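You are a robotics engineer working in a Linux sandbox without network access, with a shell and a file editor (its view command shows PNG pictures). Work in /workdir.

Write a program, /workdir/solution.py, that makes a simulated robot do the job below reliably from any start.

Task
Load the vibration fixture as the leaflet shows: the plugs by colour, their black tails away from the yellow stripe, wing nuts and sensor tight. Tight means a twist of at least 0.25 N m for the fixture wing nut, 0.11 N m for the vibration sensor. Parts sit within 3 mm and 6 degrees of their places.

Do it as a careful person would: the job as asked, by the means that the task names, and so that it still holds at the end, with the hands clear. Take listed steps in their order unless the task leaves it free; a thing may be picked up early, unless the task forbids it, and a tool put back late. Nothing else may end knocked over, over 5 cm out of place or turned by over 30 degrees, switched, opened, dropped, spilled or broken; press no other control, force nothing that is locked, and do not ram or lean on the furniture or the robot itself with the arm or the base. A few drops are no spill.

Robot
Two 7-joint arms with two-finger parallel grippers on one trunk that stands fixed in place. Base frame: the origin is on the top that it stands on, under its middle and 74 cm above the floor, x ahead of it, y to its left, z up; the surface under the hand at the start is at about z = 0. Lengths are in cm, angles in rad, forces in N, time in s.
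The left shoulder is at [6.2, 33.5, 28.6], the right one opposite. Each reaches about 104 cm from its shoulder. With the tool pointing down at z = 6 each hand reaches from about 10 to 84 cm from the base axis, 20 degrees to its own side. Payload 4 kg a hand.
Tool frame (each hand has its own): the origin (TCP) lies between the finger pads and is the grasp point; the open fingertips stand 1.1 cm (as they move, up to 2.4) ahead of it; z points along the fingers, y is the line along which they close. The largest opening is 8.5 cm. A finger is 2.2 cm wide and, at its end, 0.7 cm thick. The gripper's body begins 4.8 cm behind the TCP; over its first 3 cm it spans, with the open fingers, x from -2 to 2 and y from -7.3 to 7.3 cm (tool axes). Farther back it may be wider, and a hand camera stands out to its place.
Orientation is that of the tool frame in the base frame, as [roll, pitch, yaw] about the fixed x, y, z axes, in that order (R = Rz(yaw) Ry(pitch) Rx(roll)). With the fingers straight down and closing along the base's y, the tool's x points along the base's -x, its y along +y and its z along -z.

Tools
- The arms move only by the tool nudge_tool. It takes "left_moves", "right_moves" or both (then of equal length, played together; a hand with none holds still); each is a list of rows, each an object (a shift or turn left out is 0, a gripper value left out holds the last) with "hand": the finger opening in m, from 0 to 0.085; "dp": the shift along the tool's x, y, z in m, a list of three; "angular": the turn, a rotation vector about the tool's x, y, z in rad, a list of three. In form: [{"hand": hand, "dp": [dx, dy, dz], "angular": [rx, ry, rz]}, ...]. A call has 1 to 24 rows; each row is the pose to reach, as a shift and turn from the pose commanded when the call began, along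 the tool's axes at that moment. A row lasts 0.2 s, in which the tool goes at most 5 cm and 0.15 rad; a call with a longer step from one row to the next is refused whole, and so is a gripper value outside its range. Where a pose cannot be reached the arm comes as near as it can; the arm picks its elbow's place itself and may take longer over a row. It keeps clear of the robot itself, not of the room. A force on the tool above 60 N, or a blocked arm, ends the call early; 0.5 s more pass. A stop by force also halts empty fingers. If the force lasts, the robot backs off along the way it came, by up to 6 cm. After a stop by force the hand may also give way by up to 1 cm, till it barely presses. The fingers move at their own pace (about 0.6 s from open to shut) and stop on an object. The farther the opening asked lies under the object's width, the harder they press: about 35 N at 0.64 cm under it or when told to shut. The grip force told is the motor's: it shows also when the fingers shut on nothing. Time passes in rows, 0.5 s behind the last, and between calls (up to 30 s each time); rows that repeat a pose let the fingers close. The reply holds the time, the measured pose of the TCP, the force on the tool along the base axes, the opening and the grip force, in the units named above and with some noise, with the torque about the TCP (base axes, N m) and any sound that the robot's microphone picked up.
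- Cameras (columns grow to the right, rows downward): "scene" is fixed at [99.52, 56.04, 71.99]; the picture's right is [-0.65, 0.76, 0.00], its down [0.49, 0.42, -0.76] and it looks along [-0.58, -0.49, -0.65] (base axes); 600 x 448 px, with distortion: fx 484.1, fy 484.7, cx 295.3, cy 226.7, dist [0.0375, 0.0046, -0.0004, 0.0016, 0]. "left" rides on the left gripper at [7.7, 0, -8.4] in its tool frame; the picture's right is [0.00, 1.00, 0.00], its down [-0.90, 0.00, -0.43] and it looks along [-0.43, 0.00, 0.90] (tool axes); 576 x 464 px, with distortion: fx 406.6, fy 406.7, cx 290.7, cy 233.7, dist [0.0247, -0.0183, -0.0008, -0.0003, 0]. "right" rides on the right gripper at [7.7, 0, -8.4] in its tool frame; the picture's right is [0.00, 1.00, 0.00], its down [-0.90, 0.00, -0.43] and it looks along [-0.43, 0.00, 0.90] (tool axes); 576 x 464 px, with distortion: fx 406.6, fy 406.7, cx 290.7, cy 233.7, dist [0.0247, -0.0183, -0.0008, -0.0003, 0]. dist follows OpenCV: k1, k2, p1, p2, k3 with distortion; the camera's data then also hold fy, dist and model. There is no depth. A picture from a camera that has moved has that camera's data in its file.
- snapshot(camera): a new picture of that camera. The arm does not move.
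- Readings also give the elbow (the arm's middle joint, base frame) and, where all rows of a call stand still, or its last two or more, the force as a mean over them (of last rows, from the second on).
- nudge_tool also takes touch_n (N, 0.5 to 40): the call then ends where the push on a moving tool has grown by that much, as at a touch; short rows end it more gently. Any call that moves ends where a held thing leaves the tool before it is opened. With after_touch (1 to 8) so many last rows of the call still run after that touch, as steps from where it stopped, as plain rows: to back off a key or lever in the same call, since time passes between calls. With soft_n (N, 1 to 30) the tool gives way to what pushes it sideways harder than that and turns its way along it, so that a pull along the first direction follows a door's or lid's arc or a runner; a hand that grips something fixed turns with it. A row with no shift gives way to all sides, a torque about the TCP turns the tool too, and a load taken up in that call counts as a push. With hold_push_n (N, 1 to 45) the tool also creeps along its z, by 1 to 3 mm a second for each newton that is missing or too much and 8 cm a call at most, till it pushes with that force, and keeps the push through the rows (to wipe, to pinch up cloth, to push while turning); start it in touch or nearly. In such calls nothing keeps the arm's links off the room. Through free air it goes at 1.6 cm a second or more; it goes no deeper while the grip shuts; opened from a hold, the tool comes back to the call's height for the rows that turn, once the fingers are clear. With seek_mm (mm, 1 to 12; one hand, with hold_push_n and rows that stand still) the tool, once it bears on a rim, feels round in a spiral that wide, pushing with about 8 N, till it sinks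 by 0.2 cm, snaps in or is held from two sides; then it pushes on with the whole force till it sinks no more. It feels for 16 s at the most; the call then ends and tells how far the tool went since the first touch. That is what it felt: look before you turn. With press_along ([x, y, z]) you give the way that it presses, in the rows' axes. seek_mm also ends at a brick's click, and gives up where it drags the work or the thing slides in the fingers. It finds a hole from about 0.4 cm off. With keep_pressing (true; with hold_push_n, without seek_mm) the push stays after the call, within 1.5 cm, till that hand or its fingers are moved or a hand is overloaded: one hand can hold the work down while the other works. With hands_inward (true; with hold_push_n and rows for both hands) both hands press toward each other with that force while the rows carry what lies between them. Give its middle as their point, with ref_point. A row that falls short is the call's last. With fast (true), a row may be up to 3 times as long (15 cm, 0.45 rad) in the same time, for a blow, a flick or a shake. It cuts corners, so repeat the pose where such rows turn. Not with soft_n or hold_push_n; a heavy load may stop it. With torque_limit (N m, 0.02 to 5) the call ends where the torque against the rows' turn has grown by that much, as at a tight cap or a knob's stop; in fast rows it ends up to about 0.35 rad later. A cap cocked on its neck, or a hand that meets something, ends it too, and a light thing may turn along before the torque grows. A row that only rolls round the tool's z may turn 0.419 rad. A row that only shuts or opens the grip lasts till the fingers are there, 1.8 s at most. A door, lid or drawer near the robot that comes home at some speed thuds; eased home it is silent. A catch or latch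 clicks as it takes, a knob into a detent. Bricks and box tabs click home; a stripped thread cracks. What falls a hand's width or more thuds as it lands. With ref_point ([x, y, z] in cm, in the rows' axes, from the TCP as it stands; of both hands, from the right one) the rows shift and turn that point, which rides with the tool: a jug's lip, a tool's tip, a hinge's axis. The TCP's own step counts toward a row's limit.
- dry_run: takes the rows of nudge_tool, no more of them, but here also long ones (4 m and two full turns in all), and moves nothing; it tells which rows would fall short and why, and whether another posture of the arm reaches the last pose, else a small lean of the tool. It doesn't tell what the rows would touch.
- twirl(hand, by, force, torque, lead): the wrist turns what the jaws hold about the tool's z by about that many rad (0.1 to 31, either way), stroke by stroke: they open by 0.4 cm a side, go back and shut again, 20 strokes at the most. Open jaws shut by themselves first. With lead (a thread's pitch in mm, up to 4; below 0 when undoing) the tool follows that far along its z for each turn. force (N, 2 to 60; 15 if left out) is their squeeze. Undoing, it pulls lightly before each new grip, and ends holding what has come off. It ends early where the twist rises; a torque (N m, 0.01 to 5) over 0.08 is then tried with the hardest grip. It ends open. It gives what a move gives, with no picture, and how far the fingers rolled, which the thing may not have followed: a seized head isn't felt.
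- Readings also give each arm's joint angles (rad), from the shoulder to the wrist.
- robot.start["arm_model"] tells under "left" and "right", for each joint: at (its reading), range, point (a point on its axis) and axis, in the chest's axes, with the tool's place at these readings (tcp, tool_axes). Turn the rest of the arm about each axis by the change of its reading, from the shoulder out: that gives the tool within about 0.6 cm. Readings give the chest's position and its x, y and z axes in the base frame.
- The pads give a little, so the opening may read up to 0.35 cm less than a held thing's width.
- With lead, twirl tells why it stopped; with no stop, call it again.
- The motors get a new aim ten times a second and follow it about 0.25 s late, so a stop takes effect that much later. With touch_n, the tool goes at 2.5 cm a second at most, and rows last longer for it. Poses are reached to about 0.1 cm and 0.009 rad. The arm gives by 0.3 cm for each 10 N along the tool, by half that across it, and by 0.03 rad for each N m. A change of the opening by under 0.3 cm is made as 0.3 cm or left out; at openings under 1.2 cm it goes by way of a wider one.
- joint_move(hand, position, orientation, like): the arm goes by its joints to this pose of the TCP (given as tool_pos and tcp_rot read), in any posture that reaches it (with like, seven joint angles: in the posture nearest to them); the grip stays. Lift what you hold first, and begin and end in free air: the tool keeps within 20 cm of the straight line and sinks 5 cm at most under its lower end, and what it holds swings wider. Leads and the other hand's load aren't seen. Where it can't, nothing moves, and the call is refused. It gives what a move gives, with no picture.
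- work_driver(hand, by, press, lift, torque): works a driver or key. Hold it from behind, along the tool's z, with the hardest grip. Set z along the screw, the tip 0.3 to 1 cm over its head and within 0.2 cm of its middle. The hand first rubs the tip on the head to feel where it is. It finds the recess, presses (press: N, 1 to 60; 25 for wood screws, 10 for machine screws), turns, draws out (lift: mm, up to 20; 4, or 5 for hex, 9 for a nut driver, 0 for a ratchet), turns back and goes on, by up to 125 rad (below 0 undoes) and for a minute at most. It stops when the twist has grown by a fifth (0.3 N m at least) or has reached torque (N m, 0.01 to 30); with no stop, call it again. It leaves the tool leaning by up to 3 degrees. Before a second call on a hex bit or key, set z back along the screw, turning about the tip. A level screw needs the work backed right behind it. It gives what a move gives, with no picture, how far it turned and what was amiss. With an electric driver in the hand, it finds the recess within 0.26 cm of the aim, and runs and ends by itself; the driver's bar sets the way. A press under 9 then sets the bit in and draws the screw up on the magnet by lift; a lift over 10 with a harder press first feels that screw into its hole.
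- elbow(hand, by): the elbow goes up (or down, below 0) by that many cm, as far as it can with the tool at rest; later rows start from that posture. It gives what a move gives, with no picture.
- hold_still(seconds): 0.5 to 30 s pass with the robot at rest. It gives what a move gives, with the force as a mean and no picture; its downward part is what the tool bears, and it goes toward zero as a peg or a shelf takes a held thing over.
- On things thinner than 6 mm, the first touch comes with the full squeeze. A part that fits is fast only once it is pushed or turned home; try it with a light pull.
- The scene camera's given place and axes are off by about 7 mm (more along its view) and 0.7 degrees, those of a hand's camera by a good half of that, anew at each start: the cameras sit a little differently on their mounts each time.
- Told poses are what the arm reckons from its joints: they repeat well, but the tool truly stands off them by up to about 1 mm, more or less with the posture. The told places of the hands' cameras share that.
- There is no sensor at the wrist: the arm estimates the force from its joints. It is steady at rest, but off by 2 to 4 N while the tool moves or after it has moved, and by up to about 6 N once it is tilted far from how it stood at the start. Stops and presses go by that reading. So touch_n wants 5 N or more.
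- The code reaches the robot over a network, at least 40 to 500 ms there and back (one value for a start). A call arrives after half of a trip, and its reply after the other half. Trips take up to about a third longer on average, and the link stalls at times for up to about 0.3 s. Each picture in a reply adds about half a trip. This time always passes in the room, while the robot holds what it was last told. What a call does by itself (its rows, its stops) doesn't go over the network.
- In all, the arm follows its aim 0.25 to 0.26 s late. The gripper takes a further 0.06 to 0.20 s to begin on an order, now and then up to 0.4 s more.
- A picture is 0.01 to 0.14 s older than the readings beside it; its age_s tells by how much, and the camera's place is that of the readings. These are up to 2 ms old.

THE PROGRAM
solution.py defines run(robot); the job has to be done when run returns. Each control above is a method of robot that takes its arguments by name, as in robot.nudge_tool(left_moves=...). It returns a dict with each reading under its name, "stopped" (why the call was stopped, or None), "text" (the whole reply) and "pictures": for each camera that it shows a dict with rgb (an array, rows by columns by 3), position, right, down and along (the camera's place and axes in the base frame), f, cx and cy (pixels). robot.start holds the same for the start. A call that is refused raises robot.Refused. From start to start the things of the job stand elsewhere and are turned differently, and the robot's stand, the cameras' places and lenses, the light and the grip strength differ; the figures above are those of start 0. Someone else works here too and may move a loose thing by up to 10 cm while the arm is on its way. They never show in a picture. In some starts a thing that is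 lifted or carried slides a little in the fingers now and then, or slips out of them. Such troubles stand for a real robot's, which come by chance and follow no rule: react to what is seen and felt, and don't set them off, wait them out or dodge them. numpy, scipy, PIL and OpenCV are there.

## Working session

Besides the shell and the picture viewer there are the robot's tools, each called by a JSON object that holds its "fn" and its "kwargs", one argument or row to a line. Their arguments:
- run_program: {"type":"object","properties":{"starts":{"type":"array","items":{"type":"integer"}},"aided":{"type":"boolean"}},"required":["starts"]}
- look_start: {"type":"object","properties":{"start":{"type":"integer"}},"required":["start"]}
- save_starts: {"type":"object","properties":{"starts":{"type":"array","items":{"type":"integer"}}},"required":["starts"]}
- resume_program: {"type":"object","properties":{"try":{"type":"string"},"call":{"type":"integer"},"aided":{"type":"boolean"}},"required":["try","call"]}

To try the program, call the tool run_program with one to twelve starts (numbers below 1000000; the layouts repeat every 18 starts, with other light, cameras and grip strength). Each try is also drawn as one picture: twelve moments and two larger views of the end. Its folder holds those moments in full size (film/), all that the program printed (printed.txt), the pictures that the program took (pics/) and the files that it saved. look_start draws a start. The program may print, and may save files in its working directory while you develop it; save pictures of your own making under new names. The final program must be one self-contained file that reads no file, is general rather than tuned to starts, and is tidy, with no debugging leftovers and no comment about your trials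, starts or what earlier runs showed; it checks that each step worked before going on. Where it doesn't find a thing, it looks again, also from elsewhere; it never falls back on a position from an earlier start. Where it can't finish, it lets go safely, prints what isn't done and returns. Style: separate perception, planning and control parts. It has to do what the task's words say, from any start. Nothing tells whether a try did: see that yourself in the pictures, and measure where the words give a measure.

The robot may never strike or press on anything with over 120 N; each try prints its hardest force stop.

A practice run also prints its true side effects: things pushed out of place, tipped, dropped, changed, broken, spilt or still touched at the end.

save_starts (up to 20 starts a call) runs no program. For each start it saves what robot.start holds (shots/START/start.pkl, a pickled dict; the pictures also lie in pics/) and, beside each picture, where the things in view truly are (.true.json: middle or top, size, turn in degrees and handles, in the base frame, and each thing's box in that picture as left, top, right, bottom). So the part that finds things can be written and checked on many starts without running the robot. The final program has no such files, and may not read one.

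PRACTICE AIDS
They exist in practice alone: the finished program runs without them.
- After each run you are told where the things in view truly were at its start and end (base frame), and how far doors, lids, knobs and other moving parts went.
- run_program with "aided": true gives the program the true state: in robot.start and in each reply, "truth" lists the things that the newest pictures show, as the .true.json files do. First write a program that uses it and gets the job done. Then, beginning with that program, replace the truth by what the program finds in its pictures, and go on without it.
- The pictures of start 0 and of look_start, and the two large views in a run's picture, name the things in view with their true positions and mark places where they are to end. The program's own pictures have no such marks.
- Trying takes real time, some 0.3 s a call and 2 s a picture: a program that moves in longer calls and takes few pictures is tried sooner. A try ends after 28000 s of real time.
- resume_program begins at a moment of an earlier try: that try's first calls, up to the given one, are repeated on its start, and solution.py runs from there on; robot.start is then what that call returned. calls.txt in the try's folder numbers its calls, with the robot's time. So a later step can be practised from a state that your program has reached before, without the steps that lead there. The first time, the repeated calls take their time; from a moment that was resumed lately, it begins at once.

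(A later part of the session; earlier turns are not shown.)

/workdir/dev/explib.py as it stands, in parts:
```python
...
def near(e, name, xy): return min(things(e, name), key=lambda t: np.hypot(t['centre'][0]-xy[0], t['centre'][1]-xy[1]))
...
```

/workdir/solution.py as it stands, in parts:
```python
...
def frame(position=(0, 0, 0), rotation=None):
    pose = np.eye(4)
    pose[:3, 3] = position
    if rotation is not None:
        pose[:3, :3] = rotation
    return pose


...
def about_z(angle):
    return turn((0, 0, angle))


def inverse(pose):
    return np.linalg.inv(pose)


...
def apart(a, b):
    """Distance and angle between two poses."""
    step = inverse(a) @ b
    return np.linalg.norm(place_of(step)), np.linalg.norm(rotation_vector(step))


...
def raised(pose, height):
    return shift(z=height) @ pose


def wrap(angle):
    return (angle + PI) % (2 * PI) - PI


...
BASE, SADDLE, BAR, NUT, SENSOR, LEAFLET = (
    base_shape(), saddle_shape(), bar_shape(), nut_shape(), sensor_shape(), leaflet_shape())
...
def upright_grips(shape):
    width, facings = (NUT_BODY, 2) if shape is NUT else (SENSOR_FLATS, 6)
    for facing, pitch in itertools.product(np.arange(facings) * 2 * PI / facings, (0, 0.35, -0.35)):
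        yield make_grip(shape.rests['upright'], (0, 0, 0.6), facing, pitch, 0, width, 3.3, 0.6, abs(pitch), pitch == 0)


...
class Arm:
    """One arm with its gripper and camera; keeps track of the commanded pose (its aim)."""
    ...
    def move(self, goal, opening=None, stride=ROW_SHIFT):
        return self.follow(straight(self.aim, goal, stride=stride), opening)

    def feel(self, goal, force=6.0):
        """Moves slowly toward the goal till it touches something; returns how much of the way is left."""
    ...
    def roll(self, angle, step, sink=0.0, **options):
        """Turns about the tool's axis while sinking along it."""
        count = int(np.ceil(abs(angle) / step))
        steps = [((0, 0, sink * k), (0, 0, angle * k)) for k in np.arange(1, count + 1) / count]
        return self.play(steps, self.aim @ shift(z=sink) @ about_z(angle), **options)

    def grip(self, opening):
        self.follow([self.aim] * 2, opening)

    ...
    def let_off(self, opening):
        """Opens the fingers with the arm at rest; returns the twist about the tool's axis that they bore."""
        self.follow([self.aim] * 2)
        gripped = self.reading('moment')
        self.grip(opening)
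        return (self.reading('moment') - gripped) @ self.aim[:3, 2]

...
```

View /tmp/leaf0.png

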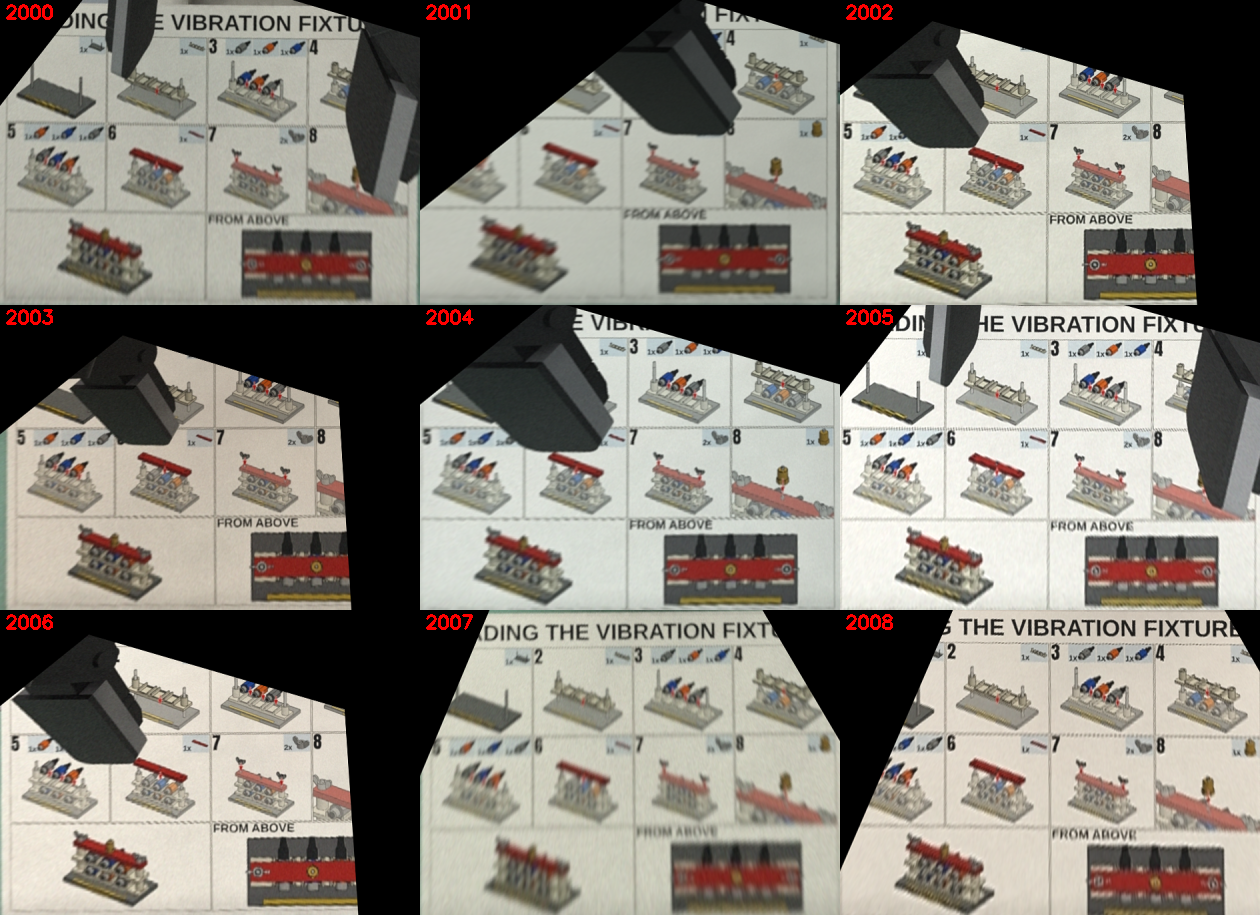

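View /tmp/leaf1.png

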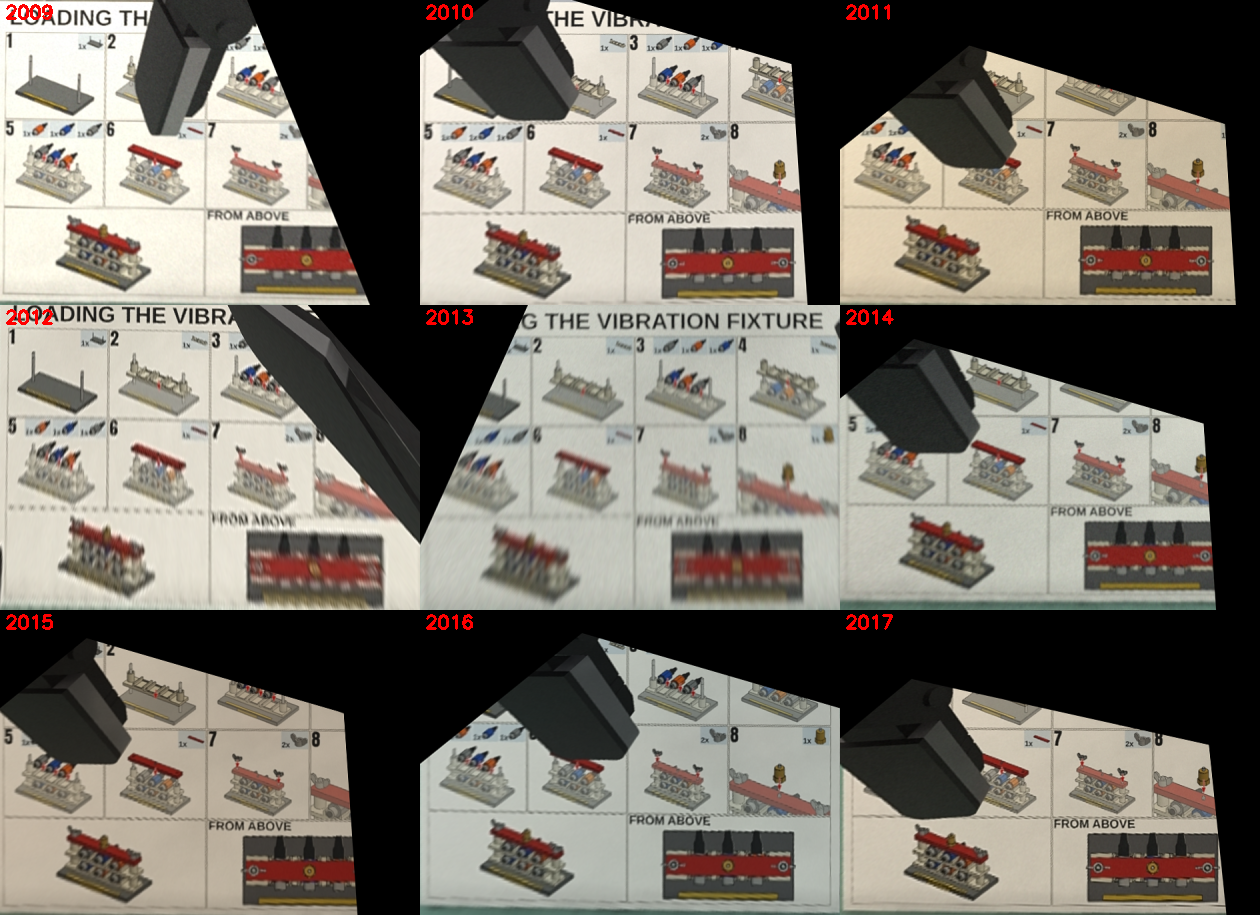

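```bash
cd /workdir && sed -n 1,135p src/3b_plan.py
```

```text
HOVER = 8.0
SLANTS = (0, 0.3, -0.3, 0.55, -0.55, 0.8, -0.8, 1.05, -1.05)
STAND_UP_TILT = {NUT: 0.47, SENSOR: 0.0}


@dataclass
class Thread:
    """How a part is screwed on."""
    stud: float  # the stud's height over the seat
    entry: float  # its height over its seat when the thread takes
    pitch: float
    strokes: tuple  # the angles after which the fingers can take it anew
    opening: float  # lets the fingers turn back around it
    stop_twist: float  # ends a stroke, as a hint that it may be tight
    proof_twist: float  # it counts as tight once it bears this at rest


THREADS = {NUT: Thread(1.7, 0.8, 0.125, (PI, 5 * PI / 6, PI / 2), 4.6, 0.5, 0.4),
           SENSOR: Thread(0.7, 0.3, 0.08, (PI, 2 * PI / 3, PI / 3), 3.3, 0.25, 0.25)}


def trial_offsets(shape):
    """Where to try a part, relative to its measured seat, one after the other."""
    if shape in THREADS:
        beside = [about_z(angle) @ shift(0.13) @ about_z(-angle) for angle in np.arange(6) * PI / 3]
    elif shape in BEAMS:
        beside = [shift(0.12), shift(-0.12), shift(y=0.12), shift(y=-0.12), about_z(0.013), about_z(-0.013)]
    else:
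        beside = [shift(0.15), shift(-0.15)]
    return [np.eye(4)] * 2 + beside


@dataclass(eq=False)
class Grip:
    """A way to hold a resting part. An onward grip suits its next stage: standing it up, or mounting it."""
    name: tuple
    tool: np.ndarray  # in the frame of the floor under the part
    holds: np.ndarray  # the part in the tool frame
    width: float
    opening: float
    cost: float
    onward: bool
    by_tips: bool = False
    rough: bool = False  # the part may settle in the fingers, and is drawn out along them


def make_grip(resting, point, facing, pitch, roll, width, opening, depth, cost, onward):
    """A grip whose fingertips reach a depth beyond a point, but stay off the floor.

    The camera looks in from the side that facing names; a positive pitch raises it.
    """
    attitude = about_z(facing + PI) @ DOWN @ about_y(pitch) @ about_x(roll)
    tool = frame(point) @ attitude @ shift(z=depth - fingertip(width))
    lowest = min(finger_boxes(gap).at(tool).lowest().min() for gap in (width, opening))
    tool = tool @ shift(z=min(lowest - 0.17, 0) / -tool[2, 2])
    return Grip((point[0], facing, pitch, roll, width), tool, inverse(tool) @ resting, width, opening,
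                cost + abs(roll) * 2, onward)


def beam_grips(shape):
    width, resting = (SADDLE_WIDTH if shape is SADDLE else BAR_WIDTH), shape.rests['level']
    offsets = {2.3: 0.0, 0.0: 0.4, -2.3: 0.8, 4.6: 1.0, -4.6: 1.2, 6.3: 1.5, -6.3: 1.5}
    leans = [(pitch, 0) for pitch in (0.17, 0.35, 0.0, 0.52, -0.25, -0.52)] + [(0.17, 0.1), (0.17, -0.1)]
    for facing, offset, (pitch, roll) in itertools.product((0, PI), offsets, leans):
        yield make_grip(resting, (offset * np.cos(facing), 0, 0.6), facing, pitch, roll, width, width + 1.3, 0.6,
                        offsets[offset] + 2 * abs(pitch - 0.17) + 2 * bool(roll),
                        abs(offset) < 3 and -0.1 < pitch < 0.4 and not roll)


def plug_grips(shape):
    resting = shape.rests['level']
    body, _, axis = place_of(resting)
    for facing, lean, roll in itertools.product((PI, 0), (0, 0.25, 0.5, -0.25), (0, 0.3, -0.3)):
        pitch = -lean * np.cos(facing)
        tail = body + 3.55 + 1.4 * max(-lean, 0)
        yield make_grip(resting, (tail, 0, axis), facing, pitch, roll, PLUG_TAIL, 3.0, 0.8,
                        2 * abs(lean) + 0.2 * (facing == 0), abs(lean) < 0.3)
    for facing, pitch in itertools.product((0, PI), (0, 0.25, -0.25, 0.5, -0.5)):
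        yield make_grip(resting, (body, 0, axis), facing, pitch, 0, PLUG_WIDTH, 4.0, 0.8, abs(pitch), False)
    for facing, lean, roll in itertools.product((0, PI), (0, 0.25), (0, 0.3, -0.3)):
        yield make_grip(resting, (body - 3.2, 0, axis), facing, lean * np.cos(facing), roll, PLUG_TAIL, 3.0, 0.8,
                        1 + lean, False)


def upright_grips(shape):
    width, facings = (NUT_BODY, 2) if shape is NUT else (SENSOR_FLATS, 6)
    for facing, pitch in itertools.product(np.arange(facings) * 2 * PI / facings, (0, 0.35, -0.35)):
        yield make_grip(shape.rests['upright'], (0, 0, 0.6), facing, pitch, 0, width, 3.3, 0.6, abs(pitch), pitch == 0)


def lying_sensor_grips():
    resting = SENSOR.rests['level']
    foot = resting[0, 3]
    for facing, pitch in ((PI, PI / 4), (0, -PI / 4)):
        yield make_grip(resting, (foot + 1.57, 0, 0.93), facing, pitch, 0, SENSOR_BODY, 3.3, 0.05,
                        0.5 * (pitch < 0), True)
    for facing, pitch, roll in itertools.product((0, PI), (0, 0.3, -0.3), (0, 0.2, -0.2)):
        yield make_grip(resting, (foot + 2.15, 0, 0.93), facing, pitch, roll, SENSOR_BODY, 3.3, 0.8, abs(pitch), False)


def lying_nut_grips(rest):
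    """From wing tip to wing tip, the low finger on the low wing; or from foot to wing tops, to move it."""
    likely = {'rolled left': 0.11, 'rolled right': -0.11}.get(rest, 0.0)
    ahead = {'nose down': 0.9, 'inverted': 0.0}.get(rest, 1.0)
    for facing, pitch, roll in itertools.product((0, PI), (0, 0.25, -0.25), (0.0, 0.11, -0.11)):
        lying = shift(z=NUT_BODY / 2) @ about_x(roll) @ shift(z=-NUT_BODY / 2)
        tool = (lying @ shift(0.5 if pitch else ahead) @ about_z(facing + PI) @ DOWN @ about_y(pitch)
                @ shift(z=-fingertip(NUT_SPAN)))
        tool = raised(tool, -finger_boxes(NUT_SPAN).at(tool).lowest().min())
        holds = inverse(tool) @ lying @ NUT.rests['level']
        yield Grip((facing, pitch, roll), tool, holds, NUT_SPAN, 4.6, 3.5 * (roll != likely) + 6 * abs(pitch),
                   facing == pitch == 0, by_tips=True)
    for facing, pitch in itertools.product((PI / 2, -PI / 2), (0, 0.3, -0.3)):
        yield make_grip(NUT.rests[rest], (-0.1, 0, 0.85), facing, pitch, 0, 1.85, 3.4, 0.8, 3 + abs(pitch), False)


def rough_grips(thing, heading):
    """Grips for a part that lies in an odd way or in a tight place, slanting in from all round."""
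    points = apply(thing.pose, thing.shape.edge_points[0])
    if thing.shape in BEAMS:
        facings, offsets = yaw_of(thing.pose) + np.arange(2) * PI, [(along, 0) for along in (0, 3, -3, 6.5, -6.5)]
    else:
        facings, offsets = heading + np.arange(12) * PI / 6, [(0, aside) for aside in (0, 0.6, -0.6)]
    for (number, facing), pitch, (along, aside), depth in itertools.product(
            enumerate(facings), SLANTS, offsets, (0.6, 0.25)):
        tips = frame(thing.middle + along * thing.pose[:3, 0]) @ about_z(facing) @ DOWN @ about_y(pitch)
        tips = tips @ shift(aside, 0, depth)
        tips = raised(tips, max(points[:, 2].min() + 0.17 + 1.1 * abs(np.sin(pitch)) - tips[2, 3], 0))
        x, y, z = apply(inverse(tips), points).T
        caught, deep = y[(abs(x) < 1.1) & (z < 0)], y[(abs(x) < 1.1) & (z < -0.35)]
        if len(deep) and np.ptp(deep) > max(np.ptp(caught) - 0.3, 0.8):
            width = np.ptp(caught)
            tool = tips @ shift(0, caught.min() + width / 2, -fingertip(width))
            yield Grip((number, pitch, along + aside), inverse(thing.floor) @ tool, inverse(tool) @ thing.pose, width,
                       width + 0.7, 2 + width + abs(pitch) + abs(aside) + abs(along) / 5 - 2 * depth, False, rough=True)
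```

```bash
cd /workdir && cat > /tmp/exp_nuts.py <<'EOF'


def run(robot):
    arms = [Arm(robot, 'left'), Arm(robot, 'right')]
    arm = min(arms, key=lambda a: a.pose[2, 3])

    def truth(name, near=None):
        for camera in (arm.side, 'scene'):
            t = [t for t in robot.snapshot(camera=camera).get('truth', []) if name in t['name']]
            if near is not None:
                t = [x for x in t if np.linalg.norm(np.array(x['centre'][:2]) - near[:2]) < 1]
            if len(t) >= (2 if near is None and 'nut' in name else 1):
                break
        return [(np.array(x['centre']), x['yaw']) for x in t]

    arm.move(raised(arm.aim, 22 - arm.aim[2, 3]))
    jobs = [(NUT, 'wing nut', 4.6, c, y) for c, y in truth('wing nut')]
    if WITH_SENSOR:
        jobs += [(SENSOR, 'sensor', 3.3, c, y) for c, y in truth('sensor')]
    for shape, name, opening, centre, yaw in jobs:
        pose = frame((centre[0], centre[1], 9.82)) @ about_z(np.radians(yaw))
        tools = [pose @ inverse(g.holds) for g in upright_grips(shape) if g.onward]
        tool = min(tools, key=lambda t: apart(t, arm.aim)[1])
        stop = arm.move(raised(tool, 8), opening)
        left = arm.feel(tool)
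        print(name, centre, yaw, 'arrived', stop, round(left, 2))
        if stop or left > 0.3:
            arm.move(raised(arm.aim, 8))
            continue
        log = []
        for k in range(8):
            arm.grip(0)
            arm.roll(-0.12, 0.04)
            twist = arm.let_off(opening)
            now = truth(name, centre)
            log.append((round(float(twist), 2), now[0][1] if now else None))
            if now and abs(wrap(np.radians(now[0][1] - yaw))) > 0.3:
                break
        print('   loosening twist, true yaw:', log)
        arm.move(raised(arm.aim, 9))


WITH_SENSOR = False
EOF
cat final_v2.py /tmp/exp_nuts.py > solution.py
```

```text
(no output)
```

{"fn": "resume_program", "kwargs": {
  "try": "043_start2013",
  "call": 661,
  "aided": true
}}

```text
start 2013: the program ran to its end; ended at 1333 s after 78 calls; force stops 0; side effects: none; picture: runs/045_start2013/film.png
truly, at the start (base frame, cm): fixture base middle [20.9, 3.6, 5.7], turned -27.0 degrees; plug saddle middle [19.5, 23.0, 1.8], turned 0.0 degrees; blue field plug middle [17.3, -19.4, 1.4], turned 150.0 degrees; orange field plug middle [27.6, -19.0, 1.4], turned -89.0 degrees; plug saddle middle [26.5, 35.6, 1.8], turned 171.0 degrees; grey field plug middle [38.0, -24.5, 1.4], turned -106.0 degrees; blue field plug middle [49.1, -26.8, 1.4], turned -61.0 degrees; orange field plug middle [41.2, -11.6, 1.4], turned -95.0 degrees; clamp bar middle [42.2, 29.1, 1.0], turned -102.0 degrees; fixture wing nut middle [46.3, 6.9, 0.9], turned 82.0 degrees; fixture wing nut middle [36.3, 14.7, 0.9], turned 71.0 degrees; vibration sensor middle [40.0, -5.8, 0.9], turned -24.0 degrees; leaflet middle [61.9, 3.0, 13.3], turned -90.0 degrees
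truly, at the end (base frame, cm): fixture base middle [20.9, 3.5, 5.7], turned -28.0 degrees; plug saddle middle [20.8, 3.4, 3.2], turned -28.0 degrees; blue field plug middle [21.4, 4.5, 7.2], turned -28.0 degrees; orange field plug middle [25.5, 2.3, 7.2], turned -28.0 degrees; grey field plug middle [17.3, 6.6, 7.2], turned -28.0 degrees; plug saddle middle [20.8, 3.4, 6.8], turned -28.0 degrees; grey field plug middle [25.5, 2.3, 3.6], turned -28.0 degrees; blue field plug middle [17.2, 6.7, 3.6], turned -28.0 degrees; orange field plug middle [21.4, 4.5, 3.6], turned -28.0 degrees; clamp bar middle [20.8, 3.5, 9.6], turned 152.0 degrees; fixture wing nut middle [28.6, -0.7, 10.9], turned -80.0 degrees; fixture wing nut middle [13.1, 7.6, 10.9], turned -46.0 degrees; vibration sensor middle [20.8, 3.5, 11.4], turned 14.0 degrees
wing nut [28.6 -0.7 10.9] -98.0 arrived None 0.0
   loosening twist, true yaw: [(0.08, -98.0), (0.09, -98.0), (0.06, -98.0), (-0.08, -97.0), (-0.43, -94.0), (-0.26, -87.0), (-0.24, -80.0)]
wing nut [13.1  7.6 10.9] -64.0 arrived None 0.0
   loosening twist, true yaw: [(0.02, -64.0), (0.05, -64.0), (0.09, -64.0), (0.0, -63.0), (-0.38, -60.0), (-0.39, -53.0), (-0.18, -46.0)]
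```

```bash
cd /workdir && sed -i 's/WITH_SENSOR = False/WITH_SENSOR = True/; s/for k in range(8):/for k in range(14):/; s/arm.roll(-0.12, 0.04)/arm.roll(-0.08 if shape is NUT else -0.05, 0.04)/; s/> 0.3:$/> 0.25:/' /tmp/exp_nuts.py && cat final_v2.py /tmp/exp_nuts.py > solution.py; for s in 042_start2003 042_start2008 043_start2009 043_start2016; do echo $s $(grep snapshot runs/$s/calls.txt | tail -1) / $(tail -1 runs/$s/calls.txt); done
```

```text
042_start2003 646 1169.8 s snapshot / 649 1180.0 s joint_move
042_start2008 717 1184.4 s snapshot / 718 1190.2 s nudge_tool
043_start2009 658 1151.2 s snapshot / 661 1164.1 s joint_move
043_start2016 716 1336.6 s snapshot / 718 1346.3 s joint_move
```

{"fn": "resume_program", "kwargs": {
  "try": "042_start2003",
  "call": 645,
  "aided": true
}}

```text
start 2003: the program ran to its end; ended at 1381 s after 182 calls; force stops 0; side effects: none; picture: runs/046_start2003/film.png
truly, at the start (base frame, cm): fixture base middle [51.6, 19.5, 5.7], turned 114.0 degrees; plug saddle middle [78.2, 13.2, 1.8], turned -37.0 degrees; blue field plug middle [34.0, 13.0, 1.4], turned 68.0 degrees; orange field plug middle [23.9, 4.9, 1.4], turned 99.0 degrees; grey field plug middle [20.0, 22.1, 1.4], turned -61.0 degrees; plug saddle middle [72.0, 1.3, 1.8], turned 180.0 degrees; grey field plug middle [24.6, -9.0, 1.4], turned 176.0 degrees; blue field plug middle [11.9, -8.9, 1.4], turned -118.0 degrees; orange field plug middle [30.3, -10.1, 1.4], turned -165.0 degrees; clamp bar middle [79.1, -8.3, 1.0], turned -159.0 degrees; fixture wing nut middle [55.0, -0.5, 0.9], turned -23.0 degrees; fixture wing nut middle [61.0, -10.5, 0.9], turned 125.0 degrees; vibration sensor middle [40.4, -1.6, 0.9], turned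 59.0 degrees; leaflet middle [46.8, -27.2, 13.3], turned -179.0 degrees; patch chart middle [42.0, -50.1, 13.3], turned 0.0 degrees
truly, at the end (base frame, cm): fixture base middle [51.6, 19.5, 5.7], turned 114.0 degrees; plug saddle middle [51.7, 19.6, 6.8], turned -66.0 degrees; blue field plug middle [52.5, 14.8, 3.6], turned 114.0 degrees; orange field plug middle [50.6, 19.1, 3.6], turned 114.0 degrees; grey field plug middle [52.4, 14.9, 7.2], turned 114.0 degrees; plug saddle middle [51.7, 19.6, 3.2], turned -66.0 degrees; grey field plug middle [48.7, 23.3, 3.6], turned 114.0 degrees; blue field plug middle [50.5, 19.0, 7.2], turned 114.0 degrees; orange field plug middle [48.6, 23.2, 7.2], turned 114.0 degrees; clamp bar middle [51.7, 19.5, 9.6], turned -66.0 degrees; fixture wing nut middle [55.2, 11.5, 10.9], turned -148.0 degrees; fixture wing nut middle [48.0, 27.6, 10.9], turned 75.0 degrees; vibration sensor middle [51.7, 19.5, 11.4], turned 154.0 degrees; patch chart middle [42.0, -50.1, 13.3], turned 0.0 degrees
wing nut [55.2 11.5 10.9] -164.0 arrived None 0.0
   loosening twist, true yaw: [(-0.04, -164.0), (0.22, -164.0), (0.12, -164.0), (0.25, -164.0), (0.05, -164.0), (-0.24, -163.0), (-0.36, -162.0), (-0.31, -157.0), (-0.27, -153.0), (-0.2, -148.0)]
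wing nut [48.  27.6 10.9] 60.0 arrived None 0.0
   loosening twist, true yaw: [(0.02, 60.0), (0.12, 60.0), (0.06, 60.0), (0.08, 60.0), (-0.06, 60.0), (-0.17, 60.0), (-0.51, 61.0), (-0.66, 65.0), (-0.42, 70.0), (-0.64, 75.0)]
sensor [51.7 19.5 11.4] 145.0 arrived None 0.0
   loosening twist, true yaw: [(-0.15, 145.0), (-0.07, 145.0), (-0.06, 145.0), (-0.02, 145.0), (0.04, 145.0), (0.05, 145.0), (0.13, 145.0), (0.17, 145.0), (0.29, 145.0), (0.02, 145.0), (-0.17, 146.0), (-0.19, 149.0), (-0.19, 151.0), (-0.17, 154.0)]
```

{"fn": "resume_program", "kwargs": {
  "try": "042_start2008",
  "call": 716,
  "aided": true
}}

```text
start 2008: the program ran to its end; ended at 1283 s after 92 calls; force stops 0; side effects: none; picture: runs/047_start2008/film.png
truly, at the start (base frame, cm): fixture base middle [50.0, 13.6, 5.7], turned -104.0 degrees; plug saddle middle [75.0, 20.8, 1.8], turned -10.0 degrees; blue field plug middle [37.7, 7.5, 1.4], turned 6.0 degrees; orange field plug middle [24.5, 11.9, 1.4], turned -139.0 degrees; grey field plug middle [13.6, 6.2, 1.4], turned 63.0 degrees; plug saddle middle [74.7, -10.6, 1.8], turned 164.0 degrees; grey field plug middle [26.9, -7.7, 1.4], turned 175.0 degrees; blue field plug middle [11.9, -3.6, 1.4], turned -158.0 degrees; orange field plug middle [35.8, -4.4, 1.4], turned 130.0 degrees; clamp bar middle [74.2, 2.0, 1.0], turned 18.0 degrees; fixture wing nut middle [57.4, -6.8, 0.9], turned 132.0 degrees; fixture wing nut middle [49.8, -7.3, 0.9], turned 47.0 degrees; vibration sensor middle [43.8, -5.2, 0.9], turned -76.0 degrees; leaflet middle [46.8, -27.1, 13.3], turned 180.0 degrees
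truly, at the end (base frame, cm): fixture base middle [50.0, 13.6, 5.7], turned -104.0 degrees; plug saddle middle [49.9, 13.6, 3.2], turned 76.0 degrees; blue field plug middle [52.2, 17.7, 3.6], turned -105.0 degrees; orange field plug middle [51.2, 13.3, 3.6], turned -104.0 degrees; grey field plug middle [52.2, 17.9, 7.2], turned -104.0 degrees; plug saddle middle [49.9, 13.7, 6.8], turned -104.0 degrees; grey field plug middle [50.0, 8.8, 3.6], turned -105.0 degrees; blue field plug middle [51.0, 13.5, 7.2], turned -104.0 degrees; orange field plug middle [49.9, 9.0, 7.2], turned -104.0 degrees; clamp bar middle [49.9, 13.7, 9.6], turned 76.0 degrees; fixture wing nut middle [52.1, 22.2, 10.9], turned -140.0 degrees; fixture wing nut middle [47.8, 5.1, 10.9], turned 79.0 degrees; vibration sensor middle [49.9, 13.7, 11.5], turned -148.0 degrees; leaflet middle [46.8, -27.1, 13.3], turned 180.0 degrees
wing nut [52.1 22.2 10.9] -140.0 arrived fell short 2.89
wing nut [47.8  5.1 10.9] 63.0 arrived None 0.0
   loosening twist, true yaw: [(-0.07, 63.0), (0.02, 63.0), (-0.05, 63.0), (0.14, 63.0), (0.04, 63.0), (-0.39, 63.0), (-0.3, 65.0), (-0.25, 69.0), (-0.31, 75.0), (-0.3, 79.0)]
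sensor [49.9 13.7 11.4] -164.0 arrived None 0.0
   loosening twist, true yaw: [(-0.13, -161.0), (-0.23, -158.0), (-0.17, -156.0), (-0.17, -154.0), (-0.14, -151.0), (-0.0, -148.0)]
```

{"fn": "resume_program", "kwargs": {
  "try": "043_start2016",
  "call": 715,
  "aided": true
}}

```text
start 2016: the program ran to its end; ended at 1564 s after 182 calls; force stops 0; side effects: none; picture: runs/048_start2016/film.png
truly, at the start (base frame, cm): fixture base middle [44.9, 12.6, 5.7], turned 3.0 degrees; plug saddle middle [68.0, 8.5, 1.8], turned -174.0 degrees; blue field plug middle [24.3, 7.6, 1.4], turned -169.0 degrees; orange field plug middle [17.7, 7.7, 1.4], turned 173.0 degrees; grey field plug middle [5.1, 10.7, 1.4], turned -65.0 degrees; plug saddle middle [65.0, 28.5, 1.8], turned 10.0 degrees; grey field plug middle [20.1, -6.2, 1.4], turned 179.0 degrees; blue field plug middle [9.8, -2.2, 1.4], turned 7.0 degrees; orange field plug middle [27.6, -6.8, 1.4], turned -169.0 degrees; clamp bar middle [66.5, -9.2, 1.0], turned -9.0 degrees; fixture wing nut middle [41.5, 2.2, 0.9], turned 146.0 degrees; fixture wing nut middle [48.3, -6.2, 0.9], turned -21.0 degrees; vibration sensor middle [33.2, -4.1, 0.9], turned -84.0 degrees; leaflet middle [50.8, -26.5, 13.3], turned 180.0 degrees
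truly, at the end (base frame, cm): fixture base middle [44.9, 12.7, 5.7], turned 3.0 degrees; plug saddle middle [45.0, 12.6, 6.8], turned -178.0 degrees; blue field plug middle [40.3, 13.7, 3.6], turned 3.0 degrees; orange field plug middle [49.5, 14.0, 7.2], turned 2.0 degrees; grey field plug middle [40.3, 13.6, 7.2], turned 2.0 degrees; plug saddle middle [45.0, 12.6, 3.2], turned 3.0 degrees; grey field plug middle [49.5, 14.1, 3.6], turned 3.0 degrees; blue field plug middle [44.9, 13.8, 7.2], turned 2.0 degrees; orange field plug middle [45.0, 13.8, 3.6], turned 3.0 degrees; clamp bar middle [44.9, 12.6, 9.6], turned -178.0 degrees; fixture wing nut middle [53.7, 13.1, 10.9], turned 19.0 degrees; fixture wing nut middle [36.1, 12.3, 10.9], turned 8.0 degrees; vibration sensor middle [44.9, 12.6, 11.4], turned 130.0 degrees; patch chart middle [37.0, -50.1, 13.3], turned 0.0 degrees; leaflet middle [50.8, -26.5, 13.3], turned 180.0 degrees
wing nut [53.7 13.1 10.9] 3.0 arrived None 0.0
   loosening twist, true yaw: [(0.0, 3.0), (0.24, 3.0), (-0.0, 3.0), (0.2, 3.0), (-0.05, 3.0), (-0.13, 3.0), (-0.29, 5.0), (-0.43, 9.0), (-0.23, 14.0), (-0.05, 19.0)]
wing nut [36.1 12.3 10.9] -8.0 arrived None 0.0
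   loosening twist, true yaw: [(-0.02, -7.0), (0.03, -7.0), (0.1, -7.0), (0.03, -7.0), (-0.01, -7.0), (-0.21, -7.0), (-0.19, -6.0), (-0.41, -2.0), (-0.19, 2.0), (-0.28, 8.0)]
sensor [44.9 12.6 11.4] 122.0 arrived None 0.0
   loosening twist, true yaw: [(-0.11, 122.0), (-0.1, 122.0), (-0.03, 122.0), (-0.03, 122.0), (-0.02, 122.0), (0.03, 122.0), (0.06, 122.0), (0.1, 122.0), (0.26, 122.0), (0.14, 122.0), (-0.17, 123.0), (-0.14, 125.0), (-0.16, 128.0), (-0.1, 130.0)]
```

```bash
cd /workdir && cp final_v2.py solution.py && n=0; for d in runs/042_start20* runs/043_start20*; do cmp -s solution.py $d/solution.py && n=$((n+1)); done; echo "identical to the file of $n tries"; python -c "import ast;ast.parse(open('solution.py').read());print('parses')"; echo "run defs: $(grep -c '^def run' solution.py)"; echo "aids/file use:"; grep -nE "truth|open\(|pickle|imread|imwrite|np\.load|np\.save|WITH_SENSOR" solution.py; grep -nE "^(import|from) " solution.py; echo "--- prints of the 18 tries"; for d in runs/042_start20* runs/043_start20*; do grep -H . $d/printed.txt | sed 's#runs/04._start##; s#/printed.txt##'; done | cut -c1-130
```

```text
identical to the file of 18 tries
parses
run defs: 1
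aids/file use:
1524:            yield [floor for floor in floors if self.is_open(thing.shape, floor @ resting, boxes)]
1526:    def is_open(self, shape, pose, obstacles):
6:import itertools
7:from contextlib import suppress
8:from dataclasses import dataclass, field
9:from functools import cached_property, lru_cache
11:import cv2
12:import numpy as np
13:from scipy.spatial.transform import Rotation
--- prints of the 18 tries
2001:Looking for it: the wing nut slipped out of the fingers.
2001:Looking for it: the wing nut slipped out of the fingers.
2005:Looking for it: the grey plug slipped out of the fingers.
2006:Looking for it: the blue plug slipped out of the fingers.
2006:Looking for it: the wing nut slipped out of the fingers.
2008:Looking for it: the saddle slipped out of the fingers.
2010:Trying again: the orange plug is not seen in the fingers.
2010:Looking for it: the saddle slipped out of the fingers.
2010:Looking for it: the blue plug slipped out of the fingers.
2010:Looking for it: the blue plug slipped out of the fingers.
2010:Looking for it: the wing nut slipped out of the fingers.
2010:Looking for it: the wing nut slipped out of the fingers.
2014:Looking for it: the wing nut slipped out of the fingers.
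2015:Looking for it: the blue plug slipped out of the fingers.
```

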